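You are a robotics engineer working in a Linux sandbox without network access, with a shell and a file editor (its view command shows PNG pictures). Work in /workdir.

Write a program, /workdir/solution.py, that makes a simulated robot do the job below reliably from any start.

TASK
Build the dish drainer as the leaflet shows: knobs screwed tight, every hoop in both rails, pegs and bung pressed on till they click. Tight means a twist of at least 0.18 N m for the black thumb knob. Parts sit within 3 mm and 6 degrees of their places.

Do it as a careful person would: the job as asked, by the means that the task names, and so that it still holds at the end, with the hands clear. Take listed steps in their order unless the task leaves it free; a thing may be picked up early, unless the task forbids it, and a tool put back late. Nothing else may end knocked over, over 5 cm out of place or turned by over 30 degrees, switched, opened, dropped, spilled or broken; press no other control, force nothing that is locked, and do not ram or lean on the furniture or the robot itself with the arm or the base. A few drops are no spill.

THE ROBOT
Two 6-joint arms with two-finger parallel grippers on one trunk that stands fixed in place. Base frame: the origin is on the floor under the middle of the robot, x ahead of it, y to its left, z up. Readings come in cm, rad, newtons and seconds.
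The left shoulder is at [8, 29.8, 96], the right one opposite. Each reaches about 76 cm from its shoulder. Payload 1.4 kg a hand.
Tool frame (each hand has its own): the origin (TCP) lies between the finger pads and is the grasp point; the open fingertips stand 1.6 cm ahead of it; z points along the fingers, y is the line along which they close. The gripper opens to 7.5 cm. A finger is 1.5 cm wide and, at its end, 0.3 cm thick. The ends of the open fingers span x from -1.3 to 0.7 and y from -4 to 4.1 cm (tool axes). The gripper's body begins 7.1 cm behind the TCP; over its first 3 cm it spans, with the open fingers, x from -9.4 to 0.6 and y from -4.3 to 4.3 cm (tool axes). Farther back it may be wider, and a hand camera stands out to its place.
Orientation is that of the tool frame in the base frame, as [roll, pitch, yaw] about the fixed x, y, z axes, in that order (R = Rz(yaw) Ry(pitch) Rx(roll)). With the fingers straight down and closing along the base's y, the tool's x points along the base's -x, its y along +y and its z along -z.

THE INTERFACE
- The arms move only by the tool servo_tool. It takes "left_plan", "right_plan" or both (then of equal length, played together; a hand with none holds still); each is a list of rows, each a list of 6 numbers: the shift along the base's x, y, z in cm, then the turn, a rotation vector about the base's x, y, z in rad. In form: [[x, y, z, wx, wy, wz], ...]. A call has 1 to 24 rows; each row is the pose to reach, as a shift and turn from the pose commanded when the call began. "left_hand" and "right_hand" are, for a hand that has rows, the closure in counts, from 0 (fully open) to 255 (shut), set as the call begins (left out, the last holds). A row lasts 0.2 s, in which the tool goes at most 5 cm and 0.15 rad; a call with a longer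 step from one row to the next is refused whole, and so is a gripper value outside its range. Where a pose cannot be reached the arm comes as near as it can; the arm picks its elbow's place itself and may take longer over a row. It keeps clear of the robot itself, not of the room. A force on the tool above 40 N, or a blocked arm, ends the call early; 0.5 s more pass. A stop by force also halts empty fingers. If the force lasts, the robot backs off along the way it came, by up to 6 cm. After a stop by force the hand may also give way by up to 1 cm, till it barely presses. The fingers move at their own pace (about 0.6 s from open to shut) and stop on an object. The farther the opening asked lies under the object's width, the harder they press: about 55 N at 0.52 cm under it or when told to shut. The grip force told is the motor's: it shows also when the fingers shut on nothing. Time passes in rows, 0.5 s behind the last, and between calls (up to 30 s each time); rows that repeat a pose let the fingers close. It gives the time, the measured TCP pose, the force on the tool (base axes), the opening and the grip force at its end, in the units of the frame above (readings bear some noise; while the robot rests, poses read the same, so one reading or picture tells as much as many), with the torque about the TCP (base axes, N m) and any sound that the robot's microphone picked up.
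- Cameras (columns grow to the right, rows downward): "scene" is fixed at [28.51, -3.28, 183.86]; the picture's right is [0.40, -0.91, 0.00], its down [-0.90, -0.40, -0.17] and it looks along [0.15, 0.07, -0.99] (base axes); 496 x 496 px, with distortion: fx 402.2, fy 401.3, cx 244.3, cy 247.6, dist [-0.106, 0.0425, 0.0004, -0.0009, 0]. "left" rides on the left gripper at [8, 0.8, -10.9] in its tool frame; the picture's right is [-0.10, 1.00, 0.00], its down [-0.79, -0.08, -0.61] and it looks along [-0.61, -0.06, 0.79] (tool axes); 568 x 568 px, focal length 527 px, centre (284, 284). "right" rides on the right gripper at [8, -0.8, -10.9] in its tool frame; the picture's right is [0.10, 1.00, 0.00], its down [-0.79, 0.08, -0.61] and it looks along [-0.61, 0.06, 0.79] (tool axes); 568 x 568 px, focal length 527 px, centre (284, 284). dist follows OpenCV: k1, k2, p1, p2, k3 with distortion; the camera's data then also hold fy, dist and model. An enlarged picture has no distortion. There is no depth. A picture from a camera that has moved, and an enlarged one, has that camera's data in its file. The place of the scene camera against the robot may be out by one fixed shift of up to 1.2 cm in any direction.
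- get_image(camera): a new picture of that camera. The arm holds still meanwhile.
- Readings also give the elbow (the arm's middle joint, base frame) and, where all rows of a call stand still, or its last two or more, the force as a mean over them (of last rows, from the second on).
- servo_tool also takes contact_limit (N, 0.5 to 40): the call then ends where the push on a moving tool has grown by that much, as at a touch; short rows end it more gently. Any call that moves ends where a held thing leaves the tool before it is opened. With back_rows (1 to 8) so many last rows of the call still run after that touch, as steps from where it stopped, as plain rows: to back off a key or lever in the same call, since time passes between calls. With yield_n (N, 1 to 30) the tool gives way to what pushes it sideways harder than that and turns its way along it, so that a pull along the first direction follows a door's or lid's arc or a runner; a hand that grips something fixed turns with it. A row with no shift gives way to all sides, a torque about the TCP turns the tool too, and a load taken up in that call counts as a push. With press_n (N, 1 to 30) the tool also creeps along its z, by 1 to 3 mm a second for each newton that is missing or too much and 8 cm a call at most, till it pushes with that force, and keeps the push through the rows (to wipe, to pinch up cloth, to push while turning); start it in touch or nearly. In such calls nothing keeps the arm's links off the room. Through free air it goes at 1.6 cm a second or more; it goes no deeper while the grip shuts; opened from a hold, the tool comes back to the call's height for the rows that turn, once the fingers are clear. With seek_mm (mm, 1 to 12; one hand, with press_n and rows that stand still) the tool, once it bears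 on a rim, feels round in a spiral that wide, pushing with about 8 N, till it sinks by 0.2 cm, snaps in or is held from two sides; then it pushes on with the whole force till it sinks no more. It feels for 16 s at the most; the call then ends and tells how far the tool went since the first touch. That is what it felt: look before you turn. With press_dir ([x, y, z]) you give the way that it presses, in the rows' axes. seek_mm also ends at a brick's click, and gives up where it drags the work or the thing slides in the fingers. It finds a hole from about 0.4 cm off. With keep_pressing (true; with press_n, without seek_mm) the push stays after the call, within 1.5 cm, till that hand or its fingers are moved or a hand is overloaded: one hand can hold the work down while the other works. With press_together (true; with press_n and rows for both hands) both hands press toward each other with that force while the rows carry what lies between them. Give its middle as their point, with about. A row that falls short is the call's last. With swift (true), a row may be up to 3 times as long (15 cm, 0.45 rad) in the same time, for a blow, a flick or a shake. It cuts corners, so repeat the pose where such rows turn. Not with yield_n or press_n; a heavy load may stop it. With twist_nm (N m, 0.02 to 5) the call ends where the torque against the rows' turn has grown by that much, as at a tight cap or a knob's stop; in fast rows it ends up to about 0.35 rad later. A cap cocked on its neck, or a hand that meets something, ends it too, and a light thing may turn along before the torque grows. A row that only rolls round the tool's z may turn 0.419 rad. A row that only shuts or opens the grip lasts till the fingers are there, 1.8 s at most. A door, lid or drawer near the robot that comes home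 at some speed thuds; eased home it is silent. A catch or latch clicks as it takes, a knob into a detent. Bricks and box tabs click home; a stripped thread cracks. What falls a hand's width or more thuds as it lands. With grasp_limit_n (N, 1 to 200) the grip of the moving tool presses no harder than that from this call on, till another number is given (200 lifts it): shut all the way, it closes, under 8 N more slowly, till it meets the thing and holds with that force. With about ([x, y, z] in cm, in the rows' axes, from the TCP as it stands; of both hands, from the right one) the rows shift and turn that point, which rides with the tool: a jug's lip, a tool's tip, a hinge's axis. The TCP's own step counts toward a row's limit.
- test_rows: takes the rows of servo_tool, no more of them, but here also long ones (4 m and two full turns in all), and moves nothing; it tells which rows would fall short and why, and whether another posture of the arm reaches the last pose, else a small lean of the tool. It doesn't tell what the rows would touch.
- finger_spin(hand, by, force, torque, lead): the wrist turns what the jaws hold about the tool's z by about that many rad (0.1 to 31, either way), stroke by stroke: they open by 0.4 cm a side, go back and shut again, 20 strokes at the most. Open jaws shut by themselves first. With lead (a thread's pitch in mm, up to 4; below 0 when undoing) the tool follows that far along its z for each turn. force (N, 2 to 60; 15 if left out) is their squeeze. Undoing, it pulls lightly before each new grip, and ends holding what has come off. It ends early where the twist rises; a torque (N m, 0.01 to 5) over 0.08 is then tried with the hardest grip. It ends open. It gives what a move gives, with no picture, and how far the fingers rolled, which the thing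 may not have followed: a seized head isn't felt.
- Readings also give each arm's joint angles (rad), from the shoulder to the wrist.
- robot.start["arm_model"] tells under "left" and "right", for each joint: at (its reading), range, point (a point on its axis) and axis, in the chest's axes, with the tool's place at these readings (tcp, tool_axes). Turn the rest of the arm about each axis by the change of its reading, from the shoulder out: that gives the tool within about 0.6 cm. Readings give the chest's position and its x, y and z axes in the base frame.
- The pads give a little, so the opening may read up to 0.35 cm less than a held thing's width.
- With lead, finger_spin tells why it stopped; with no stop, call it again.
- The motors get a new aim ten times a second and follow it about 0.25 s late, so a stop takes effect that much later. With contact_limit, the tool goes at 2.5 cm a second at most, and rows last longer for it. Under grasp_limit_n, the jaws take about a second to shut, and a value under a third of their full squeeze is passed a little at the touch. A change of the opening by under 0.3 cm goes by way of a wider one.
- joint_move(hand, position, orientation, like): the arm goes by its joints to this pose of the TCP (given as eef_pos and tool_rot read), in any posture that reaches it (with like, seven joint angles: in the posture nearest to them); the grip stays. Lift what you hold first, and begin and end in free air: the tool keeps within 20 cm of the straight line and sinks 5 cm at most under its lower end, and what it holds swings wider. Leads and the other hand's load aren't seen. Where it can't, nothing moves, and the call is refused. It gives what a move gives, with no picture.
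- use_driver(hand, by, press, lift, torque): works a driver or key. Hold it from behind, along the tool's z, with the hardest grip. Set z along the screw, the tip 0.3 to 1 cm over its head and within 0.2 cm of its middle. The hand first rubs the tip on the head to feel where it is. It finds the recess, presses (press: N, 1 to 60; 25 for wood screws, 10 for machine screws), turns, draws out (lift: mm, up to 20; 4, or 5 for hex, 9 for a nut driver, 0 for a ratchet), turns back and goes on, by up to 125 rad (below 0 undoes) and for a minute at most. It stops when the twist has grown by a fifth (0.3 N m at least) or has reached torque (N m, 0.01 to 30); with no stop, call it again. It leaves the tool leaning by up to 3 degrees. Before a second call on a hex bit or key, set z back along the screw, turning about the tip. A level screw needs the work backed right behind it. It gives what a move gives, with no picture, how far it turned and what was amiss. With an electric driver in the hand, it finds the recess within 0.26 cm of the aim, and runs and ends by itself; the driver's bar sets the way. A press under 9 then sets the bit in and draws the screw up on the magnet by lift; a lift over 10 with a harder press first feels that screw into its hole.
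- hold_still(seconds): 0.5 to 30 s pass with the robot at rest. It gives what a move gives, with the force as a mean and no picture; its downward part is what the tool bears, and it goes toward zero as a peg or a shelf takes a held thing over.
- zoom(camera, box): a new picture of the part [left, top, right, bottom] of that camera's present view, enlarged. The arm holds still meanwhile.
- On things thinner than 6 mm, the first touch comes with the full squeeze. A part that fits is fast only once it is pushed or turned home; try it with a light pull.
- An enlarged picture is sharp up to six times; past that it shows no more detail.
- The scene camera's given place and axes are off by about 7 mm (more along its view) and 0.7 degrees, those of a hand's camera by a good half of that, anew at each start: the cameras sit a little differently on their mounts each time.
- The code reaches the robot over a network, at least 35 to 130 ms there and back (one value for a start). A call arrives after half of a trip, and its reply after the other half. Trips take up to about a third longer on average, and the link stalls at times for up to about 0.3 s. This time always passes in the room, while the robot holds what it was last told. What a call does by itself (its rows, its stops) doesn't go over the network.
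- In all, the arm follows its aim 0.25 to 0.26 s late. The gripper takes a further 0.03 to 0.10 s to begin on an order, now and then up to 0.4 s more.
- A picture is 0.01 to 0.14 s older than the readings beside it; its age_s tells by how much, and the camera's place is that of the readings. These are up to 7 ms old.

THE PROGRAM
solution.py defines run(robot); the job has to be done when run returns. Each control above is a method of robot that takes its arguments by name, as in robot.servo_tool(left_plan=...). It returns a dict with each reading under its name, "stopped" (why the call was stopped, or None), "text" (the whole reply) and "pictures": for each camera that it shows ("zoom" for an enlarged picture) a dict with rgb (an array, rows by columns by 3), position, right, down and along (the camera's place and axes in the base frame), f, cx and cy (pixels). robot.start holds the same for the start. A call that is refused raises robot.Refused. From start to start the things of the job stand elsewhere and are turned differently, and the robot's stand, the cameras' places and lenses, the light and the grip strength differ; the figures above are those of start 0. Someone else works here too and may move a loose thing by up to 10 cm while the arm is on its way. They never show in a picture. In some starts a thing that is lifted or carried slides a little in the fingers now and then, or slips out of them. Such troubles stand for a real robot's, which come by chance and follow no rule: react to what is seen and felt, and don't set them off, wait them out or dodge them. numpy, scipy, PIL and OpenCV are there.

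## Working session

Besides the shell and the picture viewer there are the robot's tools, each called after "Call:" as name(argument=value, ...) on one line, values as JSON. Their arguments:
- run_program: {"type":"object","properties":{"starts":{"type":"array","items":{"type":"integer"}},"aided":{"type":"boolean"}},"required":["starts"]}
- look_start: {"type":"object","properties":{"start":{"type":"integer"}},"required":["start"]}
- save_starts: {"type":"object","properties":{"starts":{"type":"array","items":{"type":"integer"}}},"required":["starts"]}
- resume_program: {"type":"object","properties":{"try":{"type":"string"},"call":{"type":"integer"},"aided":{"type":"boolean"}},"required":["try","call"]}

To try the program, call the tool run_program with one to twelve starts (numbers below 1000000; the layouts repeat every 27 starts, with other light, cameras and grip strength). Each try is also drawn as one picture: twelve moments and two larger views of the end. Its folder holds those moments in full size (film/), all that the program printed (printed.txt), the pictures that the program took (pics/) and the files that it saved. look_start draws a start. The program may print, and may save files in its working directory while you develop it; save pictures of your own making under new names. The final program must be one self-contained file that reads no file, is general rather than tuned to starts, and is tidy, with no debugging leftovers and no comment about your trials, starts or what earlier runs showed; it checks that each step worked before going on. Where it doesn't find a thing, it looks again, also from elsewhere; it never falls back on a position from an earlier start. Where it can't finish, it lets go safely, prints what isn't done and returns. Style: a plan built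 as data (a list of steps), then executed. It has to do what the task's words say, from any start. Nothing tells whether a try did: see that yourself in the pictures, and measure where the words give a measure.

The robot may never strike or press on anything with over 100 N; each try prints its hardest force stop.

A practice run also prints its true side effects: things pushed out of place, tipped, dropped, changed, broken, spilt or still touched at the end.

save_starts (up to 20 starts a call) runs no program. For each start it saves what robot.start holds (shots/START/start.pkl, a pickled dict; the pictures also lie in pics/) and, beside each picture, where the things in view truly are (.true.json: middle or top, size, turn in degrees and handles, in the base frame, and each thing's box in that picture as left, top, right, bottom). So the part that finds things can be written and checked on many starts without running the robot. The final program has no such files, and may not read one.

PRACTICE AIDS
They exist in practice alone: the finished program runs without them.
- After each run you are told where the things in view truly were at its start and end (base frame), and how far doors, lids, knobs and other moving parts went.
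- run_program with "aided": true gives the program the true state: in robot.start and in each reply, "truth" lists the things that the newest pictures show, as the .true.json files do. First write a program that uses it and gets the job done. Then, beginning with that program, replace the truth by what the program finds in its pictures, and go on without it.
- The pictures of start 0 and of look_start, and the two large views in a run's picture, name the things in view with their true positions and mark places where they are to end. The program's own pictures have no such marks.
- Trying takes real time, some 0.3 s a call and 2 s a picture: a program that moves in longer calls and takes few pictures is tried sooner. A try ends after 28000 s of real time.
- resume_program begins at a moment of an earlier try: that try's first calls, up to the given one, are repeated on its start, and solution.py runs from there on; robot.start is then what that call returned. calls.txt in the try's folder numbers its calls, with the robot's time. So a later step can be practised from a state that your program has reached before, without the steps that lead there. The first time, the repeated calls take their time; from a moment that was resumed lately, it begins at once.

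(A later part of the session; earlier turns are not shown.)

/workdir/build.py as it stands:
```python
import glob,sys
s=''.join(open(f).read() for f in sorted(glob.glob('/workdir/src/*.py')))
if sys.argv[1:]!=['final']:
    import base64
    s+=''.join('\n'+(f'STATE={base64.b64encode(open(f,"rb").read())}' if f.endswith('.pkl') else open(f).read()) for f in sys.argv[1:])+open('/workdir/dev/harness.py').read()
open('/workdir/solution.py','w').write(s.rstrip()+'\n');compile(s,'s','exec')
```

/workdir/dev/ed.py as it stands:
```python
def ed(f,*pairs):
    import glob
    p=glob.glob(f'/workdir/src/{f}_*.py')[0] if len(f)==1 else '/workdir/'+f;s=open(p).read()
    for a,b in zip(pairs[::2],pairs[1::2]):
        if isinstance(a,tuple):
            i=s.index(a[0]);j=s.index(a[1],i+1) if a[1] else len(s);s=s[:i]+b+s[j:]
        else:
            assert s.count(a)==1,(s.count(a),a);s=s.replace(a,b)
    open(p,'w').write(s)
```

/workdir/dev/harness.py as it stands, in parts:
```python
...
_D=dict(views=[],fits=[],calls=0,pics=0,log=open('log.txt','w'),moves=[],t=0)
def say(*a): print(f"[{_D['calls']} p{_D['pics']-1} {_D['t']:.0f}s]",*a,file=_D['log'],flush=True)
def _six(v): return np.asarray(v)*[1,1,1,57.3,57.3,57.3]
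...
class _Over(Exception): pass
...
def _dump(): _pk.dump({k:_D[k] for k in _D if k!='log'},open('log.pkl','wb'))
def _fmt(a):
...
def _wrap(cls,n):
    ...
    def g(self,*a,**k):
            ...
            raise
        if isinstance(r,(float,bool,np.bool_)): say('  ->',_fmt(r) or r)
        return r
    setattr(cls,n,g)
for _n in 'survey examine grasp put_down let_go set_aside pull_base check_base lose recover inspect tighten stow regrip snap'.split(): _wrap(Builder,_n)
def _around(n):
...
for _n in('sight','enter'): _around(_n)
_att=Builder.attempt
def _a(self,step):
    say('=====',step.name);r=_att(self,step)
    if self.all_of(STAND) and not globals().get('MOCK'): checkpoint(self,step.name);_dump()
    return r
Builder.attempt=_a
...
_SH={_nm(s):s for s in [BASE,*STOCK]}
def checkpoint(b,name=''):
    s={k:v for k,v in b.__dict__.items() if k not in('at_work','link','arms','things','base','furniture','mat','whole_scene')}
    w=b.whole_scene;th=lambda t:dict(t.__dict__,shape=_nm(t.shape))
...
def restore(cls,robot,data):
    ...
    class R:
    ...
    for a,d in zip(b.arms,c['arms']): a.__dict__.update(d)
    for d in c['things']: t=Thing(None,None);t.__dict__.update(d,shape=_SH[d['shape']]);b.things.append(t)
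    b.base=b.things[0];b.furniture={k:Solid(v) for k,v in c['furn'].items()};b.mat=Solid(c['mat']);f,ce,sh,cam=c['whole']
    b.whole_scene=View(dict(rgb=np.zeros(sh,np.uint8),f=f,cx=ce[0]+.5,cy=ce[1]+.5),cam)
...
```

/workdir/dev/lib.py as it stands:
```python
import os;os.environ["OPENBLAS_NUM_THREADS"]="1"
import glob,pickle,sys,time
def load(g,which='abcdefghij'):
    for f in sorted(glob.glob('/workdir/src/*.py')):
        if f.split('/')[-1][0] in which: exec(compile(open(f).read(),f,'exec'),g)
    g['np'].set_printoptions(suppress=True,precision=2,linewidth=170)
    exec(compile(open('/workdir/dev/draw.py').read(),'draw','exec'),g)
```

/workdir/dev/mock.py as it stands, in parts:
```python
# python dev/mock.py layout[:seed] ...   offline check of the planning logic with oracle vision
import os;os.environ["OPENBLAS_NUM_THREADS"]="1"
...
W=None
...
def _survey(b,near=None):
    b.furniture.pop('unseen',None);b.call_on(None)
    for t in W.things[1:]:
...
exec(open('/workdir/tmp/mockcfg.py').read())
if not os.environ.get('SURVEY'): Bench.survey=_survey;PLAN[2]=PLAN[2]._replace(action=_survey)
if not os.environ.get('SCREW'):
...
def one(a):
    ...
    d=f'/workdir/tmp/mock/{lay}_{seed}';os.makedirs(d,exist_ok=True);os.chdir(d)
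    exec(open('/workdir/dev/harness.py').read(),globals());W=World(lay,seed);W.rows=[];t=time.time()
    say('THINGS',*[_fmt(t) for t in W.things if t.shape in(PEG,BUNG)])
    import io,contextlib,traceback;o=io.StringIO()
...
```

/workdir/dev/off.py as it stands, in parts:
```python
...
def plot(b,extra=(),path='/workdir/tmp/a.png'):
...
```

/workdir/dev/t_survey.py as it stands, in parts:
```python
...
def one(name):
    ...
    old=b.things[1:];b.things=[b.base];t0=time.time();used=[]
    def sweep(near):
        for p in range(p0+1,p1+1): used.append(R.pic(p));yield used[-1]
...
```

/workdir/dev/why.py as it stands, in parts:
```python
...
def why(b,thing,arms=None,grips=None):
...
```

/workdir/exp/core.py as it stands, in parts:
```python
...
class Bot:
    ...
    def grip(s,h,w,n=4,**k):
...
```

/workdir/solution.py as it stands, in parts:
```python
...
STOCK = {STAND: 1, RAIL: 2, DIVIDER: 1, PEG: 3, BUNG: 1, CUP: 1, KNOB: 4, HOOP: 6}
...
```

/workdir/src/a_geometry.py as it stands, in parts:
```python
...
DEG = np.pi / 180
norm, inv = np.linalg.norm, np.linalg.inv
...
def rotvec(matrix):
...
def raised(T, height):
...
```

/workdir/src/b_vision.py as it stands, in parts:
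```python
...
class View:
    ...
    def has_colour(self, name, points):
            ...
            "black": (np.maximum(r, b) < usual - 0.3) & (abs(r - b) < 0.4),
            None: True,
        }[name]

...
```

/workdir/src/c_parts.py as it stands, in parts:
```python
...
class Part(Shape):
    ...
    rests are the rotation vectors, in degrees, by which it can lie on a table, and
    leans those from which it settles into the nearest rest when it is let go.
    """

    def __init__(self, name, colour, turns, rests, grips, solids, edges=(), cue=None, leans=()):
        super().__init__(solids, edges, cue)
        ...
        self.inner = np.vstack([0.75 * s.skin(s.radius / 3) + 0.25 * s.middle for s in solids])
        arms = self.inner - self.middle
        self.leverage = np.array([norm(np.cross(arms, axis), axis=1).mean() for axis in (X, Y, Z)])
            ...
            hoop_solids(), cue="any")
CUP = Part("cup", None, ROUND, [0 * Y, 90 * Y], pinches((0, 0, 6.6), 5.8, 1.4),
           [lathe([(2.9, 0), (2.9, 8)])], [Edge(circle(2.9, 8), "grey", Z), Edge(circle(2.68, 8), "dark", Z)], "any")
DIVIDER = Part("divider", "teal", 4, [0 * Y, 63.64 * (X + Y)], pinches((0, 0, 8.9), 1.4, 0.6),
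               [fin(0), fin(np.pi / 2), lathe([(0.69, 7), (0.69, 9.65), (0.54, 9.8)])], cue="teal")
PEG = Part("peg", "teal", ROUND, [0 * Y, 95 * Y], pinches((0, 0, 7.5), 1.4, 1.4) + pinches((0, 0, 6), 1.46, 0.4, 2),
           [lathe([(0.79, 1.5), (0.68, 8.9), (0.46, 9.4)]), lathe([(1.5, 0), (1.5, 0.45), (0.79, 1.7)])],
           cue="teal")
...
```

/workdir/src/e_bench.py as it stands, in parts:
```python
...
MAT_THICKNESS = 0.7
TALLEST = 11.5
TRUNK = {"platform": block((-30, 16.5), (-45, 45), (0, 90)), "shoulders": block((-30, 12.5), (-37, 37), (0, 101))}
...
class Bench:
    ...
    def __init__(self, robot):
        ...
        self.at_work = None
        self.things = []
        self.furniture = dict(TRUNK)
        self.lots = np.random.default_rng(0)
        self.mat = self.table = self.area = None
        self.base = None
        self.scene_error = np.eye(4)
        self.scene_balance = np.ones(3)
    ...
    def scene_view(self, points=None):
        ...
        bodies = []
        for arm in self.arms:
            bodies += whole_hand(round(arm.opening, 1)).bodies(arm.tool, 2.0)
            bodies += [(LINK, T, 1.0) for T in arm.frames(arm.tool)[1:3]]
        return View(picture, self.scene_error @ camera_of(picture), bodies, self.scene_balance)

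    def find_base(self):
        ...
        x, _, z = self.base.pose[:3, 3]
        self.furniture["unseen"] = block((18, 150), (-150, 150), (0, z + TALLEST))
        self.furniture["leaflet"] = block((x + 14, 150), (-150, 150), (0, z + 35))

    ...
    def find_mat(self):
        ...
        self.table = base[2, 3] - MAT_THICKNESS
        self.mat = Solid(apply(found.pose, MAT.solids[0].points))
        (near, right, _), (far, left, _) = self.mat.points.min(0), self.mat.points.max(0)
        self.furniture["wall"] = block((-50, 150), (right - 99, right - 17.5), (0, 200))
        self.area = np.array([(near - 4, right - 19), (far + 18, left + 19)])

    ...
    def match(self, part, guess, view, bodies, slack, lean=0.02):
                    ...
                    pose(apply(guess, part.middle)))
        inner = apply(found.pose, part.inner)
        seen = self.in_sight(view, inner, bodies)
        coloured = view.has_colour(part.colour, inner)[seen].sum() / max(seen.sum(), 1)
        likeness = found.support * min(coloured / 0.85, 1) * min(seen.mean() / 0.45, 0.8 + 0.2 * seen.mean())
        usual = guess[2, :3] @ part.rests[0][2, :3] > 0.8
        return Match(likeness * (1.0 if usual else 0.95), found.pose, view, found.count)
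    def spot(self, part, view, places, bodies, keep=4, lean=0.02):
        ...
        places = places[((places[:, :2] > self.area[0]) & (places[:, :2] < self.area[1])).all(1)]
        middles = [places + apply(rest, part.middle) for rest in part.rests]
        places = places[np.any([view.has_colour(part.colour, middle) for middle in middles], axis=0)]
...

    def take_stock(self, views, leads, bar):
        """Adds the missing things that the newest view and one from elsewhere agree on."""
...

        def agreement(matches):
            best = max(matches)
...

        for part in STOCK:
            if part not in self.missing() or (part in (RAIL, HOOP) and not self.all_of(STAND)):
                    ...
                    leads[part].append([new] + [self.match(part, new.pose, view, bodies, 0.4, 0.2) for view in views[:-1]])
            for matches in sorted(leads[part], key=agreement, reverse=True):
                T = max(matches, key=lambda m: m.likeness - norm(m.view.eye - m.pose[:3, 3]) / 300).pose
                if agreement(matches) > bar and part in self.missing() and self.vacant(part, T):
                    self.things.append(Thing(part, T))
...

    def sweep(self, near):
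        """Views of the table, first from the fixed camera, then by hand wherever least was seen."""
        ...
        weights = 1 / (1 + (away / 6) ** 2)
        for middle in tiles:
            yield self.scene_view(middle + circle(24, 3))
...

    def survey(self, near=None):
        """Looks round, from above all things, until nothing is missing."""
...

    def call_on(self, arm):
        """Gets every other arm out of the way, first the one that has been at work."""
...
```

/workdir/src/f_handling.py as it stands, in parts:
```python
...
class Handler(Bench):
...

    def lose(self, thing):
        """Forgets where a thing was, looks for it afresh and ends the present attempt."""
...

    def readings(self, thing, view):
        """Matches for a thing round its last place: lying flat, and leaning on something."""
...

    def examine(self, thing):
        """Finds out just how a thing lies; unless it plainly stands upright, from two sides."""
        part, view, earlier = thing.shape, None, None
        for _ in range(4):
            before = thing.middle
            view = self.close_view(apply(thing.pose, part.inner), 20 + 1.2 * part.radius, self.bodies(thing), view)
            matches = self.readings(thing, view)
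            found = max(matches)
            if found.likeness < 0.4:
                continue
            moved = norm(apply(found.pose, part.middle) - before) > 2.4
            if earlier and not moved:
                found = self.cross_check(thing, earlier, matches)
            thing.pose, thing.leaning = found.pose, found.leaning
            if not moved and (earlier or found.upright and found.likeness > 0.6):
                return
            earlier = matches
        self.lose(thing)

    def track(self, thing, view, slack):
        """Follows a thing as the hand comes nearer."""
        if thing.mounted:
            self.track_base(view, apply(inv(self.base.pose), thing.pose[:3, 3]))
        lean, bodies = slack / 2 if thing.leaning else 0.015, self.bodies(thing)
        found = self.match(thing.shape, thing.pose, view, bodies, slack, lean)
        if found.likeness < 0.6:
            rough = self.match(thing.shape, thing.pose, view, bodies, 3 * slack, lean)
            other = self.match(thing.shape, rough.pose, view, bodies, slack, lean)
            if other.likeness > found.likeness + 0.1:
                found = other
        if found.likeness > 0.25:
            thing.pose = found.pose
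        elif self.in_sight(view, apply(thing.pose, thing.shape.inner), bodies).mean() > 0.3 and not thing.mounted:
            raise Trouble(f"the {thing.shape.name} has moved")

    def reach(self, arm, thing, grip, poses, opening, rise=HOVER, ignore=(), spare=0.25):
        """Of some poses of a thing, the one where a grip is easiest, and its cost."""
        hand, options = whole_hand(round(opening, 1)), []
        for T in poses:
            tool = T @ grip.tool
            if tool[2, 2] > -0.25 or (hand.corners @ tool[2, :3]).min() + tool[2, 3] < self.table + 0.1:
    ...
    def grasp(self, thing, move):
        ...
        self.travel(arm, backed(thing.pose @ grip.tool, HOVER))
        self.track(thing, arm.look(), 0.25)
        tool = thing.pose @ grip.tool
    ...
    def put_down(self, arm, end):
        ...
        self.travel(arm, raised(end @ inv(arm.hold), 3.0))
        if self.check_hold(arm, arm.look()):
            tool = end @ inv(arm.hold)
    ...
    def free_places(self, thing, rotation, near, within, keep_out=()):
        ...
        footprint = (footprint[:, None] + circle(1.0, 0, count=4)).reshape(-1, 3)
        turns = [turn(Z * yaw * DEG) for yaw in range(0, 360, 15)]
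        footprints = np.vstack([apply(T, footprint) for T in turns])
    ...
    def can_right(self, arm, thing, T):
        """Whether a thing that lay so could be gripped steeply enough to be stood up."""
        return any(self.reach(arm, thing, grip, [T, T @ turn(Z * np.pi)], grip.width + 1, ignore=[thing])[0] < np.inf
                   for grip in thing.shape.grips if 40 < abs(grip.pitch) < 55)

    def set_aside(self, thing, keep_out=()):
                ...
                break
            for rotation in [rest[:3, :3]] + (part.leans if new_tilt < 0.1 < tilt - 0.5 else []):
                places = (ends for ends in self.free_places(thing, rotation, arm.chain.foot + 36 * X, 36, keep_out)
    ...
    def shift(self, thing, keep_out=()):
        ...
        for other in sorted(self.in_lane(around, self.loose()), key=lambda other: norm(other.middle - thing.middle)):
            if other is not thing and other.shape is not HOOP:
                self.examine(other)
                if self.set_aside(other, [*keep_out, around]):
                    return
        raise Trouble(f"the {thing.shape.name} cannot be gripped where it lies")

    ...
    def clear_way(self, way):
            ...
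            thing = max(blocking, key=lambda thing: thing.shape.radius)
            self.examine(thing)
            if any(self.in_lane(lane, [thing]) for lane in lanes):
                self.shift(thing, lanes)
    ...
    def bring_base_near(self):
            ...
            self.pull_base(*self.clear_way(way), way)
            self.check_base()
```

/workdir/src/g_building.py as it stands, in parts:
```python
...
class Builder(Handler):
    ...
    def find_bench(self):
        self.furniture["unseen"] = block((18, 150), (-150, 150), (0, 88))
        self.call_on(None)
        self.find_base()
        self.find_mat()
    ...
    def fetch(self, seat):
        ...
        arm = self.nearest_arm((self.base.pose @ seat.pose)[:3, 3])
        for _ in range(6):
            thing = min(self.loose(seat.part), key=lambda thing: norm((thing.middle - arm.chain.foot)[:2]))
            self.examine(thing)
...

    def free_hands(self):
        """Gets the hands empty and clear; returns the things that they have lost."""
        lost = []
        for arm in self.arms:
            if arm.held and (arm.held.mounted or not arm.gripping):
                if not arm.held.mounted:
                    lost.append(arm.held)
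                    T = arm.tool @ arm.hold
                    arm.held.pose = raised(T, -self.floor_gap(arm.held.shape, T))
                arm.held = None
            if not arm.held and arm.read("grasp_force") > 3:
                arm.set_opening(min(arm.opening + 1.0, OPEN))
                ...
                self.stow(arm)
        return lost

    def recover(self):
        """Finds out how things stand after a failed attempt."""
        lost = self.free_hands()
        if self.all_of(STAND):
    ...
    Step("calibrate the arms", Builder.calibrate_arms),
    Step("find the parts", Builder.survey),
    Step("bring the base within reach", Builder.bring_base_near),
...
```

```bash
cd /workdir && python - <<'E'
import sys;sys.path.insert(0,'/workdir/dev')
from ed import ed
ed('c','[lathe([(0.79, 1.5), (0.68, 8.9), (0.46, 9.4)]), lathe([(1.5, 0), (1.5, 0.45), (0.79, 1.7)])]','[lathe([(0.784, 1.5), (0.678, 8.83), (0.43, 9.4)]), lathe([(1.474, 0), (1.474, 0.54), (0.784, 1.7)])]')
E
cat > tmp/q.py <<'E'
exec(open('/workdir/dev/off.py').read())
import re
S={}
for d in sorted(glob.glob('/workdir/runs/028*')):
    name=d.split('/')[-1];cps=sorted(int(f.split('_')[-1][:-4]) for f in glob.glob(d+'/cp_*.pkl'));R=Run(name)
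    L=[l for l in open(d+'/log.txt') if 'fit#' not in l and 'REPLY' not in l and 'JM' not in l]
    for a,z in zip(L,L[1:]):
        m=re.match(r'\[(\d+) p(\d+).*EXAMINE (\w+)',a)
        if not m: continue
        c0,c1=int(m[1]),int(z.split()[0][1:]);F=[f for f in R.fits if c0<f['call']<=c1 and f['shape']==m[3]]
        if not F: continue
        F=[f for f in F if f['call']==F[-1]['call']];f=max(F,key=lambda f:(f['support']-.35)*f['count']);v=R.view(f['views'][0]);P=_SH[m[3]]
        inner=apply(f['pose'],P.inner);seen=v.shows(inner)&~hidden(v.eye,inner,v.hidden_by)
        col=v.has_colour(P.colour,inner)[seen].mean();s=fit(P,f['pose'],[v],(.05,.05,.05,.5,.5,.5)).support if P.colour=='teal' else f['support']
        S.setdefault(m[3],[]).append((round(s*min(col/.85,1),2),name[9:]+':'+m[1]+('L' if 'LOSE' in z else '')))
for k,v in S.items(): v.sort();print(k,len(v),'median',v[len(v)//2][0],*[f'{a}({b})' for a,b in v[:9]])
E
python tmp/q.py
```

```text
rail 60 median 0.72 0.46(33:284) 0.53(35:280) 0.55(43:304) 0.58(29:280) 0.58(33:252) 0.58(37:210) 0.58(37:240) 0.6(31:232) 0.6(33:262)
peg 32 median 0.83 0.14(37:957L) 0.72(37:1066) 0.74(38:157) 0.75(40:1187) 0.77(31:1055) 0.77(4:1035) 0.78(40:1239) 0.79(35:172) 0.79(37:1084)
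knob 145 median 0.87 0.07(35:330L) 0.52(35:308) 0.61(37:380) 0.64(43:332) 0.65(38:380) 0.66(29:629) 0.67(29:673) 0.69(4:321) 0.7(29:717)
cup 17 median 0.58 0.46(43:968L) 0.5(30:171) 0.51(40:908L) 0.56(31:859) 0.56(40:955) 0.56(43:1015) 0.56(43:955) 0.57(43:1038L) 0.58(31:878)
bung 9 median 0.91 0.86(31:673) 0.89(30:755) 0.89(37:698) 0.9(35:838) 0.91(38:173) 0.91(40:731) 0.91(43:773) 0.93(33:168) 0.93(4:737)
hoop 36 median 0.72 0.63(37:855) 0.64(35:962) 0.65(35:938) 0.65(40:877) 0.66(35:993) 0.67(35:910) 0.68(35:885) 0.68(37:830) 0.68(4:894)
divider 7 median 0.85 0.74(31:946) 0.76(33:149) 0.84(40:998) 0.85(31:904) 0.85(35:1048) 0.85(37:905) 0.88(4:964)
```

```bash
cd /workdir && cat > tmp/e3.py <<'E'
import sys;sys.path.insert(0,'/workdir/dev')
from ed import ed
ed('b','''            None: True,''','''            "steel": abs(r - b) < 0.35,
            None: True,''')
ed('c','''    leans those from which it settles into the nearest rest when it is let go.
''','''    leans those from which it settles into the nearest rest when it is let go.
    It shows its colour all over, or else at the points of the swatch.
''','edges=(), cue=None, leans=()):','edges=(), cue=None, leans=(), swatch=None):',
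'''        arms = self.inner''','''        self.swatch = self.inner if swatch is None else swatch
        self.usual_likeness = {None: 0.55, "steel": 0.55, "wood": 0.62}.get(colour, 0.8)
        arms = self.inner''',
('CUP = Part(','DIVIDER = '),'''CUP = Part("cup", "steel", ROUND, [0 * Y, 90 * Y], pinches(6.6 * Z, 5.8, 1.4), [lathe([(2.9, 0), (2.9, 8)])],
           [Edge(circle(2.9, 8), "grey", Z), Edge(circle(2.68, 8), "dark", Z)], "any", swatch=circle(1.7, 7.8))
''')
ed('e','''        inner = apply(found.pose, part.inner)
        seen = self.in_sight(view, inner, bodies)
        coloured = view.has_colour(part.colour, inner)[seen].sum() / max(seen.sum(), 1)
        likeness = found.support * min(coloured / 0.85, 1) * min(seen.mean() / 0.45, 0.8 + 0.2 * seen.mean())
''','''        seen = self.in_sight(view, apply(found.pose, part.inner), bodies).mean()
        swatch = apply(found.pose, part.swatch)
        swatch = swatch[self.in_sight(view, swatch, bodies)]
        coloured = view.has_colour(part.colour, swatch).sum() / max(len(swatch), 1)
        likeness = found.support * min(coloured / 0.85, 1) * min(seen / 0.45, 0.8 + 0.2 * seen)
''','middles = [places + apply(rest, part.middle) for','middles = [places + apply(rest, part.swatch.mean(0)) for',
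'''        self.things = []
''','''        self.things, self.refuted = [], []
''',
'''        self.furniture["unseen"] = block((18, 150), (-150, 150), (0, z + TALLEST))
''','',
'(near - 4, right - 19), (far + 18, left + 19)','(near - 4, right - 18), (far + 18, left + 17.5)',
('        def agreement(matches)','        for part in STOCK:'),'',
'''    def take_stock(''','''    def agreement(self, part, matches):
        """How well two views from different places, and no earlier close look, speak for a part."""
        best = max(matches)
        second = max((m.likeness for m in matches if norm(m.view.eye - best.view.eye) > 8), default=0)
        middle = apply(best.pose, part.middle)
        doubts = sum(thing.shape is part and norm(thing.middle - middle) < 1.5 for thing in self.refuted)
        return min(best.likeness, second + 0.1) - 0.1 * doubts

    def take_stock(''',
'sorted(leads[part], key=agreement, reverse=True)','sorted(leads[part], key=lambda lead: -self.agreement(part, lead))',
'if agreement(matches) > bar','if self.agreement(part, matches) > bar',
('    def sweep(self, near)','        for middle in tiles'),'''    def sweep(self):
        """Views of the table, first from the fixed camera, then by hand wherever least was seen."""
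        cells = grid(np.r_[self.area.mean(0), self.table + 2], *np.ptp(self.area, axis=0) / 2, 3.0)
        cells = cells[self.furniture["leaflet"].distance(cells) > 0]
        weights = 1 / (1 + (np.maximum(-self.inside_mat(cells), 0) / 6) ** 2)
        tiles = list(grid(np.r_[self.mat.middle[:2] + [4, 0], self.table], 14, 42, 28))
        for thing in self.refuted[-1:]:
            weights += 3 * (norm(cells - thing.middle, axis=1) < 14)
            tiles.insert(0, thing.middle)
''',
('    def survey(self','    def call_on'),'''    def survey(self):
        """Looks round until nothing is missing."""
        self.call_on(None)
        views, leads = [], {part: [] for part in STOCK}
        for view in itertools.islice(self.sweep(), 30):
            views.append(view)
            self.take_stock(views, leads, max(0.74 - 0.012 * len(views), 0.45))
            view.cues.clear()
            if not self.missing():
                return
        raise Trouble(f"a {self.missing()[0].name} is not to be found")

    @contextlib.contextmanager
    def keeping_high(self):
        """Keeps the hands above anything that may stand on the table."""
        self.furniture["unseen"] = block((18, 150), (-150, 150), (0, self.table + TALLEST))
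        try:
            yield
        finally:
            del self.furniture["unseen"]

''',
'''        self.mat = self.table = self.area = None
        self.base = None
''','''        self.table = HIGHEST_TABLE
        self.mat = self.area = self.base = None
''','''TALLEST = 11.5''','''HIGHEST_TABLE = 77.0
TALLEST = 11.5''')
ed('f',('    def lose(self','    def readings'),'''    def audit(self, view, *but):
        """Checks the other loose things that a close view happens to show; tells whether none is gone."""
        gone = []
        for thing in self.loose():
            part, bodies = thing.shape, self.bodies(thing)
            if (thing in but or part is HOOP or norm(thing.middle - view.eye) > 40
                    or self.in_sight(view, apply(thing.pose, np.r_[part.inner, part.swatch]), bodies).mean() < 0.75):
                continue
            found = self.match(part, thing.pose, view, bodies, 0.5, 0.1)
            if not thing.sure and found.upright and found.likeness > 0.9 * part.usual_likeness and part is not RAIL:
                thing.pose, thing.sure = found.pose, True
            elif thing.sure and found.likeness < 0.12:
                thing.sure = False
                gone.append(thing)
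        return not gone

    def look_out(self, arm, thing):
        """A view taken before the hand goes down, in which the neighbours must be where they were."""
        view = arm.look()
        if not self.audit(view, thing):
            raise Trouble(f"something near the {thing.shape.name} has been moved")
        return view

''',
('    def examine(self','    def track('),'''    def examine(self, thing):
        """Finds out just how a thing lies, from two sides unless it plainly stands upright.

        Tells whether it was there; if not, it is forgotten.
        """
        part, view, earlier = thing.shape, None, None
        for _ in range(4):
            before = thing.middle
            view = self.close_view(apply(thing.pose, part.inner), 20 + 1.2 * part.radius, self.bodies(thing), view)
            matches = self.readings(thing, view)
            self.audit(view, thing)
            found = max(matches)
            if found.likeness < 0.7 * part.usual_likeness:
                continue
            moved = norm(apply(found.pose, part.middle) - before) > 2.4
            if earlier and not moved:
                found = self.cross_check(thing, earlier, matches)
            thing.pose, thing.leaning = found.pose, found.leaning
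            if not moved and (earlier or found.upright and found.likeness > 0.6):
                thing.sure = True
                return True
            earlier = matches
        self.things.remove(thing)
        self.refuted.append(thing)
        return False

    def take_inventory(self):
        """Finds whatever is missing, and looks closely at whatever is in doubt."""
        with self.keeping_high():
            for _ in range(30):
                if self.missing():
                    self.survey()
                doubtful = [thing for thing in self.loose() if not thing.sure]
                if not doubtful:
                    return
                self.examine(min(doubtful, key=lambda thing: thing.middle[1]))
        raise Trouble("the parts cannot be made out")

    def locate(self, thing):
        """Measures a thing that is about to be gripped; tells whether it was there."""
        found = self.examine(thing)
        self.take_inventory()
        return found and thing in self.things

''',
'''        self.track(thing, arm.look(), 0.25)''','''        self.track(thing, self.look_out(arm, thing), 0.25)''',
'''        if self.check_hold(arm, arm.look()):''','''        arm.held.pose = arm.tool @ arm.hold
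        if self.check_hold(arm, arm.look()):''',
'''            if other is not thing and other.shape is not HOOP:
                self.examine(other)
                if self.set_aside(other, [*keep_out, around]):
                    return
''','''            if other is not thing and other.shape is not HOOP and other in self.things:
                if not self.locate(other) or self.set_aside(other, [*keep_out, around]):
                    return
''',
'''            self.examine(thing)
            if any(self.in_lane''','''            if self.locate(thing) and any(self.in_lane''',
'''        arm.held.pose = arm.tool @ arm.hold
''','')
ed('g','''        self.furniture["unseen"] = block((18, 150), (-150, 150), (0, 88))
        self.call_on(None)
''','''        with self.keeping_high():
            self.call_on(None)
''','''        for arm in self.arms:
            self.call_on(arm)
            self.calibrate(arm)
''','''        with self.keeping_high():
            for arm in self.arms:
                self.call_on(arm)
                self.calibrate(arm)
''','''            self.examine(thing)
            if move :=''','''            if not self.locate(thing):
                continue
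            if move :=''','''        for _ in range(6):
            thing = min(''','''        for _ in range(8):
            thing = min(''',
('    def free_hands','            if not arm.held and arm.read'),'''    def free_hands(self):
        """Gets the hands empty and clear."""
        for arm in self.arms:
            if arm.held and (arm.held.mounted or not arm.gripping):
                if not arm.held.mounted:
                    T = arm.tool @ arm.hold
                    arm.held.pose, arm.held.sure = raised(T, -self.floor_gap(arm.held.shape, T)), False
                arm.held = None
''','''        return lost
''','','''        lost = self.free_hands()''','''        self.free_hands()''',
'''            self.check_base()
            if self.missing():
                self.survey()
            for thing in lost:
                self.examine(thing)
''','''            with self.keeping_high():
                self.check_base()
            self.take_inventory()
''','Builder.survey','Builder.take_inventory')
ed('dev/harness.py',"check_base lose recover","check_base recover",
'''_att=Builder.attempt''','''_aud=Builder.audit
def _au(self,view,*but):
    was={t:t.sure for t in self.things};r=_aud(self,view,*but)
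    for t in was:
        if was[t]!=t.sure: say('AUDIT','sure' if t.sure else 'GONE',_fmt(t))
    return r
Builder.audit=_au
_att=Builder.attempt''',
"if isinstance(r,(float,bool,np.bool_)): say('  ->',_fmt(r) or r)","if isinstance(r,np.ndarray): say('  ->',_six(r))\n        elif isinstance(r,(float,bool,np.bool_)) and not(n=='examine' and r): say('  ->',_fmt(r) or r)",
"t=Thing(None,None);t.__dict__","t=Thing(None,None);t.sure=True;t.__dict__",
"if k not in('at_work',","if k not in('refuted','at_work',")
ed('dev/t_survey.py','def sweep(near)','def sweep()')
ed('dev/mock.py',"    b.furniture.pop('unseen',None);b.call_on(None)","    b.call_on(None)","Bench.survey=_survey;PLAN[2]=PLAN[2]._replace(action=_survey)","Bench.survey=_survey")
E
python tmp/e3.py && python build.py && time python dev/t_survey.py '028_*' '024_*'
```

```text
028_start28 15 of 15 24s MISSING knob; rail[42.5, 16.0] e=5.8 T8/0
028_start29 16 of 16 25s 
028_start30 14 of 15 21s 
028_start31 18 of 18 23s 
028_start33 22 of 22 30s 
028_start34 18 of 18 31s 
028_start35 19 of 22 19s knob[32.3, -24.2] e=1.1 T12/23; knob[43.4, -46.9] e=20.7 T3/0
028_start37 15 of 15 24s MISSING peg; divider[48.0, -14.4] e=10.1 T1/0
028_start38 17 of 18 24s knob[36.3, -39.8] e=0.3 T2/180
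028_start4 19 of 19 24s 
028_start40 16 of 16 20s 
028_start43 26 of 26 23s 
024_start0 19 of 19 25s knob[56.9, -31.3] e=0.3 T59/3
024_start1 12 of 12 18s MISSING rail,peg,knob
024_start11 16 of 16 26s knob[36.3, -39.8] e=0.1 T3/180
024_start10 18 of 26 30s 
024_start16 16 of 16 21s knob[26.4, -34.9] e=0.7 T14/85
024_start13 18 of 18 25s 
024_start2 20 of 20 22s 
024_start4 15 of 15 23s knob[28.1, -32.5] e=1.0 T79/0
024_start5 15 of 15 19s knob[25.9, -31.1] e=0.4 T70/0
024_start7 14 of 14 20s 
024_start6 25 of 36 43s rail[27.3, 7.8] e=1.3 T15/14; rail[37.5, 1.0] e=6.2 T4/0; cup[55.4, -53.1] e=101.3 T1/0; divider[32.6, -6.2] e=7.8 T1/0
024_start8 18 of 18 17s 
real	4m54.671s
user	9m32.884s
sys	0m1.409s
```

```bash
cd /workdir && SHOW="cup knob" N=2 python dev/t_survey.py 028_start35 024_start6
```

```text
028_start35 19 of 22 17s knob[32.3, -24.2] e=1.1 T12/23; knob[43.4, -46.9] e=20.7 T3/0
024_start6 25 of 36 43s rail[27.3, 7.8] e=1.3 T15/14; rail[37.5, 1.0] e=6.2 T4/0; cup[55.4, -53.1] e=101.3 T1/0; divider[32.6, -6.2] e=7.8 T1/0
```

View /workdir/tmp/a.png

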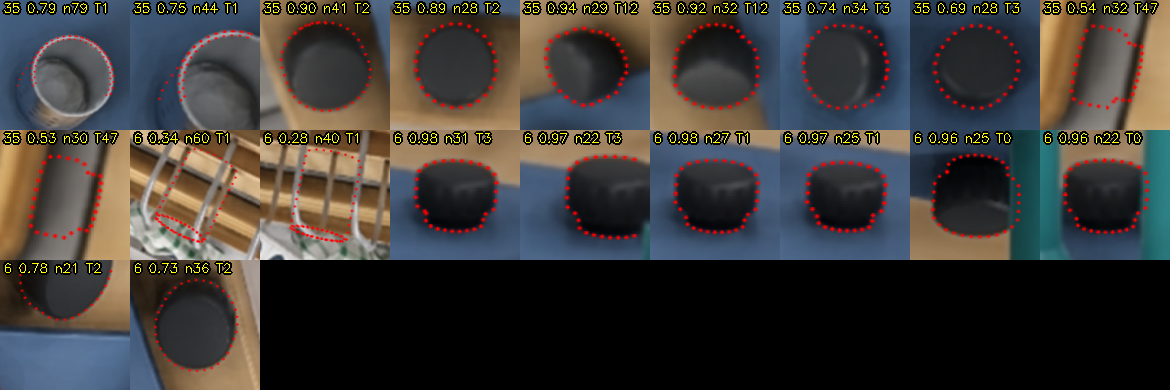

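```bash
cd /workdir && python - <<'E'
import sys;sys.path.insert(0,'/workdir/dev')
from ed import ed
ed('e','def take_stock(self, views, leads, bar):','def take_stock(self, views, leads):',
'''            bodies = self.bodies()
            for matches in leads''','''            bodies, bar = self.bodies(), max(0.74 - 0.012 * len(views), 0.72 * part.usual_likeness, 0.45)
            for matches in leads''','self.take_stock(views, leads, max(0.74 - 0.012 * len(views), 0.45))','self.take_stock(views, leads)')
E
cat tmp/mockcfg.py; timeout 570 python dev/mock.py 16 2:1 7:1 16:1 10:1 13:1 8:2 11:2 14:2 9:2 14:1 3 7 11 2>&1 | cut -c1-260
```

```text
MATY,LEAF=0,(17,0)
STIFFNESS=STIFFNESS*1e3
if os.environ.get('DBG'):
    _tr=Bench.travel
    def _t(self,arm,goal,rest=3):
        rec=[];ag=Bench.arm_gap
        def g(s,a,t):
            r=ag(s,a,t)
            rec.append((np.round(t[:3,3],1),np.round(a.angles(t),2),round(r,2),round(s.wrist_gap(a,t),1),[ (round(s.gap(*e,[a.held]),1),round(s.floor_gap(*e),1)) for e in [(whole_hand(round(a.opening, 1)), t), (WRIST_MOTORS, a.frames(t)[3])]]));return r
        Bench.arm_gap=g
        try: _tr(self,arm,goal,rest)
        except Trouble:
            for r in rec: print(*r,file=sys.stderr)
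            os._exit(1)
        finally: Bench.arm_gap=ag
    Bench.travel=_t
2:1 sim 845 cpu 41 puts 11 hits [] base [42.9 -5.6] rows [30, 30, 30, 30] mount bung 1: the bung cannot be gripped where it lies | Not done: mount bung 1
7:1 sim 1199 cpu 39 puts 6 hits [] base [40.4 -5. ] rows [30, 30, 29, 30] mount peg 3: the peg cannot be gripped where it lies | Not done: mount peg 3
16:1 sim 1277 cpu 55 puts 10 hits [] base [43.1 -5. ] rows [30, 30, 29, 30] mount divider 1: the divider cannot be gripped where it lies | Not done: mount divider 1
16 sim 2145 cpu 181 puts 45 hits [] base [43.1 -5. ] rows [30, 30, 29] mount knob 4: the knob cannot be gripped as it has to be | Not done: mount knob 4
10:1 sim 1265 cpu 46 puts 8 hits [] base [37. 11.] rows [18, 20, 29, 30] The dish drainer is built.
8:2 sim 166 cpu 27 puts 1 hits [] base [57.1  3. ] rows [] bring the base within reach: the rail cannot be gripped where it lies | Not done: bring the base within reach
13:1 sim 1362 cpu 48 puts 12 hits [] base [39.1 -1.8] rows [30, 30, 30, 30] The dish drainer is built.
14:2 sim 1413 cpu 53 puts 12 hits [] base [38.7 -0.7] rows [19, 20, 30, 30] The dish drainer is built.
9:2 sim 1236 cpu 52 puts 9 hits [] base [34.9  4.3] rows [20, 21, 30, 30] The dish drainer is built.
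11:2 sim 2157 cpu 131 puts 45 hits [] base [37.  1.] rows [30, 31] mount knob 3: the knob cannot be gripped as it has to be | Not done: mount knob 3
14:1 sim 1330 cpu 48 puts 10 hits [] base [40.7 -4.7] rows [30, 30, 29, 30] mount knob 4: the right arm has no clear way | The dish drainer is built.
3 sim 798 cpu 46 puts 9 hits [359] base [40. -3.] rows [30, 30, 30] mount knob 4: the knob cannot be gripped where it lies | Not done: mount knob 4
7 sim 1239 cpu 49 puts 8 hits [] base [40.4 -5. ] rows [30, 30, 29, 30] The dish drainer is built.
11 sim 1268 cpu 53 puts 8 hits [] base [37.  1.] rows [30, 31, 30, 30] The dish drainer is built.
```

```bash
cd /workdir && python - <<'E'
import sys;sys.path.insert(0,'/workdir/dev')
from ed import ed
ed('dev/harness.py',"if self.all_of(STAND) and not globals().get('MOCK'): checkpoint(self,step.name);_dump()","if self.all_of(STAND) and not globals().get('MOCK'): checkpoint(self,step.name);_dump()\n    elif not r and self.all_of(STAND): checkpoint(self);__import__('os').rename(f\"cp_{_D['calls']}.pkl\",'end.pkl')")
open('/workdir/dev/why.py','a').write('''
def mocked(name):
    class Rob:
        start=_pk.load(open(f'/workdir/shots/{name.split("_")[0]}/start.pkl','rb'))
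        class Refused(Exception): pass
    return restore(Builder,Rob(),base64.b64encode(open(f'/workdir/tmp/mock/{name}/end.pkl','rb').read()))
def desc(t): return f"{t.shape.name}@{t.middle.round(1)} z{t.pose[:3,2].round(2)}"
''')
ed('dev/mock.py',"    say('THINGS'","    _A=Builder.recover\n    def _r(b):\n        W.rec=getattr(W,'rec',0)+1\n        if W.rec>2: raise Trouble('')\n        _A(b)\n    Builder.recover=_r\n    say('THINGS'")
E
timeout 570 python dev/mock.py 16 2:1 7:1 16:1 8:2 11:2 3 2>&1 | cut -c1-60; cat > tmp/q.py <<'E'
exec(open('/workdir/dev/off.py').read());exec(open('/workdir/dev/why.py').read())
np.set_printoptions(legacy='1.25',suppress=True)
for n,P in (('2_1',BUNG),('7_1',PEG),('16_1',DIVIDER),('3_0',KNOB),('16_0',KNOB),('8_2',RAIL)):
    b=mocked(n);th=b.loose(P)[0];H=b.holds(th,P.grips,b.arms);print('==',n,desc(th),[(h.grip.pitch,h.grip.point[2]) for h in H][:8])
    if not H: why(b,th,[b.nearest_arm(th.middle)])
E
python tmp/q.py; grep "SET_ASIDE\|GRASP" tmp/mock/16_0/log.txt | tail -4 | cut -c1-180;  grep "SET_ASIDE\|GRASP\|EXAM" tmp/mock/8_2/log.txt | tail -4 | cut -c1-180
```

```text
2:1 sim 826 cpu 46 puts 11 hits [] base [42.9 -5.6] rows [30
7:1 sim 1162 cpu 43 puts 6 hits [] base [40.4 -5. ] rows [30
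16 sim 1499 cpu 139 puts 29 hits [] base [43.1 -5. ] rows [3
16:1 sim 1238 cpu 61 puts 10 hits [] base [43.1 -5. ] rows [
8:2 sim 126 cpu 23 puts 1 hits [] base [57.1  3. ] rows [] b
3 sim 759 cpu 42 puts 9 hits [] base [40. -3.] rows [30, 30,
11:2 sim 1495 cpu 93 puts 29 hits [] base [37.  1.] rows [30
== 2_1 bung@[ 74.2 -35.7  75. ] z[0. 0. 1.] []
right {'room': 968, 'floor': 40}
    room (-0.05, 67.5, array([ 0.6 , -0.7 , -0.38]), array([-0.25,  0.29, -0.92]))
    floor (-0.64, 52.5, array([ 0.75, -0.26, -0.61]), array([-0.58,  0.2 , -0.79]))
== 7_1 peg@[ 71.  -40.8  75.1] z[-0.03  1.   -0.09] []
right {'room': 595, 'floor': 123, 'room up': 2}
    room (-0.0, 52.5, array([ 0.58, -0.64, -0.51]), array([-0.4 , -0.77,  0.5 ]))
    floor (-0.21, 97.5, array([ 0.49,  0.07, -0.87]), array([ 0.1 , -0.99, -0.03]))
    room up (-0.01, 82.5, array([ 0.5 , -0.19, -0.84]), array([-0.03, -0.98,  0.2 ]))
== 16_1 divider@[ 43.7 -47.2  75.9] z[ 0.01 -1.   -0.  ] [(112.5, 8.9), (120.0, 8.9), (127.5, 8.9)]
== 3_0 knob@[ 70.  -16.7  75.3] z[0.42 0.   0.91] [(67.5, 1.15), (67.5, 0.95), (75.0, 1.35), (67.5, 1.35)]
== 16_0 knob@[ 48. -30.  76.] z[-0.86 -0.5  -0.09] [(-105.0, 1.15), (-82.5, 0.95), (-90.0, 0.95), (-105.0, 0.95), (-90.0, 1.35), (-97.5, 0.95), (-82.5, 1.35), (-90.0, 1.15)]
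== 8_2 rail@[48.  51.  74.9] z[ 0. -0.  1.] [(7.5, 1.1), (15.0, 1.1), (22.5, 1.1), (30.0, 1.1), (0.0, 1.1), (37.5, 1.1), (45.0, 1.1), (0.0, 1.1)]
[695 p184 1426s] SET_ASIDE knob@[ 48.78 -29.55  76.02] T87 
[695 p184 1426s] GRASP knob@[ 48.78 -29.55  76.02] T87 move(right c=10.2 g=5.25 z0=[-0.03 -0.31 -0.95] to [ 48.78 -29.55  76.2 ] x1=[-0.87 -0.5   0.04])
[715 p189 1467s] SET_ASIDE knob@[ 48.78 -29.55  76.01] T87 
[715 p189 1467s] GRASP knob@[ 48.78 -29.55  76.01] T87 move(right c=10.2 g=5.25 z0=[-0.03 -0.31 -0.95] to [ 48.78 -29.55  76.2 ] x1=[-0.87 -0.5   0.04])
[49 p16 99s] EXAMINE rail@[42.5  7.8 74.7] T0
[53 p17 108s] SET_ASIDE rail@[42.5  7.8 74.7] T0 
[57 p18 116s] EXAMINE rail@[42.5  7.8 74.7] T0
[61 p19 123s] SET_ASIDE rail@[42.5  7.8 74.7] T0 
```

```bash
cd /workdir && python - <<'E'
import sys;sys.path.insert(0,'/workdir/dev')
from ed import ed
ed('f','for rotation in [rest[:3, :3]] + (part.leans if new_tilt < 0.1 < tilt - 0.5 else []):','for rotation in part.releases(rest):',
'''        return any(self.reach(arm, thing, grip, [T, T @ turn(Z * np.pi)], grip.width + 1, ignore=[thing])[0] < np.inf
                   for grip in thing.shape.grips if 40 < abs(grip.pitch) < 55)''',
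'''        return any(self.reach(arm, thing, grip, [T, T @ turn(Z * np.pi)], grip.width + 1, ignore=[thing])[0] < np.inf
                   for grip in thing.shape.grips if 40 < abs(grip.pitch) < (70 if thing.shape.leans else 55))''')
E
cat > tmp/q.py <<'E'
exec(open('/workdir/dev/off.py').read());exec(open('/workdir/dev/why.py').read())
np.set_printoptions(legacy='1.25',suppress=True)
import json
for s in range(17):
    T=json.load(open(f'/workdir/shots/{s}/pics/000_scene.true.json'))['things'];c=np.array(T[0]['centre'])
    L=sorted(((round(norm(np.subtract(t['centre'][:2],(6,-30))),1),t['name'].split()[-1],(t['centre']-c)[:2].round(0).tolist()) for t in T[1:] if 'hoop' not in t['name'] and 'rail' not in t['name'] and t['centre'][1]<0),reverse=True)
    print(s,c[:2],*L[:2])
b=mocked('8_2');th=b.loose(RAIL)[1];print([desc(t) for t in b.loose(RAIL)],len(b.holds(th,RAIL.grips,b.arms)))
way=b.working_place()-b.base.pose[:3,3];lane=b.lane(FOOTPRINT,b.base.pose,way);P=list(itertools.islice(b.free_places(th,np.eye(3),b.arms[0].chain.foot+36*X,36,[lane]),30));print(way,[(p[0][:2,3].round().tolist(),len(p)) for p in P])
plot(b,[lane.points])
E
python tmp/q.py
```

```text
0 [57. 11.] (54.8, 'cup', [4.0, -35.0]) (50.9, 'knob', [-0.0, -42.0])
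1 [57. 11.] (44.2, 'cup', [-7.0, -40.0]) (39.3, 'knob', [-18.0, -20.0])
2 [60.9  3.4] (68.5, 'cup', [14.0, -29.0]) (55.3, 'divider', [0.0, -32.0])
3 [57. 11.] (65.4, 'knob', [13.0, -28.0]) (54.5, 'knob', [3.0, -38.0])
4 [52.2  6.2] (58.5, 'cup', [12.0, -28.0]) (49.0, 'divider', [2.0, -25.0])
5 [52.  1.] (66.4, 'knob', [20.0, -28.0]) (53.1, 'cup', [7.0, -25.0])
6 [52. -4.] (55.6, 'knob', [9.0, -34.0]) (54.5, 'cup', [3.0, -49.0])
7 [54.4  5. ] (59.4, 'cup', [11.0, -33.0]) (38.5, 'divider', [-10.0, -38.0])
8 [57.1  3. ] (50.7, 'knob', [-0.0, -34.0]) (49.3, 'divider', [-2.0, -26.0])
9 [51.9  4.3] (50.5, 'divider', [4.0, -38.0]) (42.6, 'knob', [-7.0, -52.0])
10 [52. 11.] (44.8, 'divider', [-4.0, -25.0]) (43.2, 'knob', [-4.0, -31.0])
11 [52.  6.] (45.7, 'cup', [-2.0, -48.0]) (43.3, 'divider', [-3.0, -29.0])
12 [52.2  7.5] (55.8, 'cup', [10.0, -37.0]) (47.2, 'peg', [1.0, -44.0])
13 [56.1  5.2] (59.3, 'peg', [9.0, -37.0]) (58.4, 'cup', [8.0, -27.0])
14 [56.7 -2.7] (63.6, 'cup', [12.0, -34.0]) (56.8, 'divider', [1.0, -51.0])
15 [52. 11.] (61.0, 'cup', [14.0, -28.0]) (47.0, 'divider', [1.0, -46.0])
16 [52.1 -1. ] (43.7, 'cup', [-2.0, -25.0]) (41.4, 'divider', [-8.0, -46.0])
['rail@[48.  51.  74.9] z[ 0. -0.  1.]', 'rail@[42.5  7.8 75.7] z[0. 0. 1.]'] 89
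[-16.  -9.   0.] []
```

View /workdir/tmp/a.png

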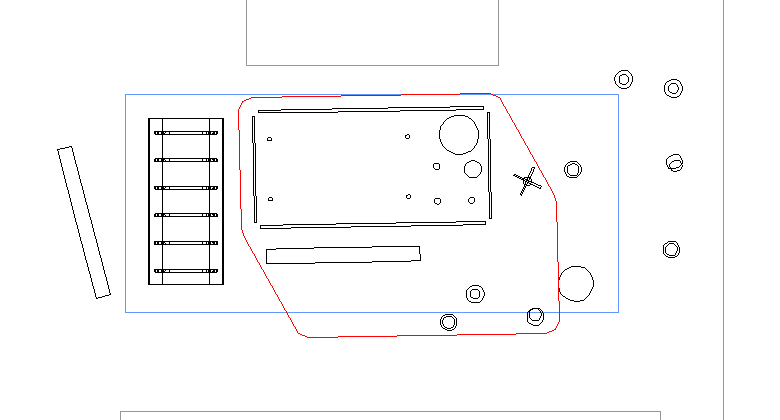

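```bash
cd /workdir && python - <<'E'
import sys;sys.path.insert(0,'/workdir/dev')
from ed import ed
ed('f','turns = [turn(Z * yaw * DEG) for yaw in range(0, 360, 15)]','turns = [turn(Z * (self.mat_yaw + yaw * DEG)) for yaw in range(0, 360, 90 if part is RAIL else 15)]')
ed('e','self.mat = self.area = self.base = None','self.mat = self.mat_yaw = self.area = self.base = None',
'self.mat = Solid(apply(found.pose, MAT.solids[0].points))','self.mat, self.mat_yaw = Solid(apply(found.pose, MAT.solids[0].points)), rotvec(found.pose)[2]')
ed('c','[0 * Y, 95 * Y], pinches((0, 0, 7.5), 1.4, 1.4) + pinches((0, 0, 6), 1.46, 0.4, 2),','''[0 * Y, 95 * Y],
           pinches(7.5 * Z, 1.4, 1.4) + pinches(6 * Z, 1.46, 0.4, 2) + pinches(3 * Z, 1.53, 0.35, 5),''','pinches((0, 0, 8.9), 1.4, 0.6)','pinches(8.9 * Z, 1.4, 0.6)')
ed('dev/harness.py',"b.base=b.things[0];","b.mat_yaw=b.mat_yaw or 0.;b.base=b.things[0];")
E
timeout 570 python dev/mock.py 16 7:1 16:1 8:2 11:2 3 5 14:1 2>&1 | cut -c1-200; cat > tmp/q.py <<'E'
exec(open('/workdir/dev/off.py').read());exec(open('/workdir/dev/why.py').read())
np.set_printoptions(legacy='1.25',suppress=True)
b=mocked('16_1');th=b.loose(DIVIDER)[0];arm=b.arms[1];H=b.holds(th,DIVIDER.grips,b.arms);print([desc(t) for t in b.loose()],b.furniture['wall'].points.max(0));why(b,th,[arm])
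for ends in itertools.islice(b.free_places(th,DIVIDER.rests[1][:3,:3],arm.chain.foot+36*X,36),5):
    E=[T for T in ends if b.can_right(arm,th,T)];print(ends[0][:3,3].round(),len(ends),len(E),b.plan_move(th,H,E) is None,b.plan_move(th,H,ends) is None)
E
python tmp/q.py
```

```text
7:1 sim 1162 cpu 43 puts 6 hits [] base [40.4 -5. ] rows [30, 30, 29, 30] mount peg 3: the peg cannot be gripped where it lies | mount peg 3:  | Not done: mount peg 3
16 sim 1366 cpu 60 puts 10 hits [] base [43.1 -5. ] rows [30, 30, 29, 30] mount peg 3: the peg cannot be gripped where it lies | mount peg 3:  | Not done: mount peg 3
16:1 sim 1238 cpu 59 puts 10 hits [] base [43.1 -5. ] rows [30, 30, 29, 30] mount divider 1: the divider cannot be gripped where it lies | mount divider 1:  | Not done: mount divider 1
8:2 sim 1333 cpu 55 puts 11 hits [] base [41.1 -6. ] rows [29, 30, 30, 30] The dish drainer is built.
11:2 sim 1383 cpu 73 puts 10 hits [266] base [37.  1.] rows [30, 31, 30, 30] mount knob 3: the right arm has no clear way | The dish drainer is built.
3 sim 1521 cpu 90 puts 15 hits [] base [40. -3.] rows [30, 30, 30, 30] The dish drainer is built.
5 sim 1480 cpu 61 puts 13 hits [] base [38.  0.] rows [23, 24, 29, 30] The dish drainer is built.
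14:1 sim 1330 cpu 50 puts 10 hits [] base [40.7 -4.7] rows [30, 30, 29, 30] mount knob 4: the right arm has no clear way | The dish drainer is built.
['divider@[ 43.7 -47.2  75.9] z[ 0.01 -1.   -0.  ]', 'peg@[ 49.5 -28.5  79.3] z[ 0. -0.  1.]', 'peg@[ 36.  -30.   79.3] z[-0. -0.  1.]', 'peg@[ 42.  -30.   79.2] z[0. 0. 1.]'] [150.  -59.6 200. ]
right {'floor': 22, 'room up': 1, 'room': 45, 'gap': 4, 'wrist': 1, 'ok': 3}
    floor (-0.25, 75.0, array([ 0.68,  0.27, -0.68]), array([-0.19,  0.96,  0.18]))
    room up (-0.03, -135.0, array([-0.49, -0.71, -0.5 ]), array([ 0.51, -0.7 ,  0.5 ]))
    room (-0.02, -90.0, array([ 0.71,  0.01, -0.71]), array([ 0.01, -1.  , -0.  ]))
    gap (-0.47, 97.5, array([ 0.7 , -0.12, -0.7 ]), array([ 0.08,  0.99, -0.09]))
    wrist (-1.71, 105.0, array([ 0.69, -0.25, -0.68]), array([ 0.17,  0.97, -0.18]))
    ok (2.0, 120.0, array([ 0.62, -0.49, -0.61]), array([ 0.34,  0.87, -0.35]))
[ 39. -37.  77.] 4 0 True False
[ 33. -37.  77.] 2 0 True False
[ 45. -33.  77.] 22 0 True False
[ 36. -38.  77.] 8 0 True True
[ 48. -36.  77.] 12 0 True False
```

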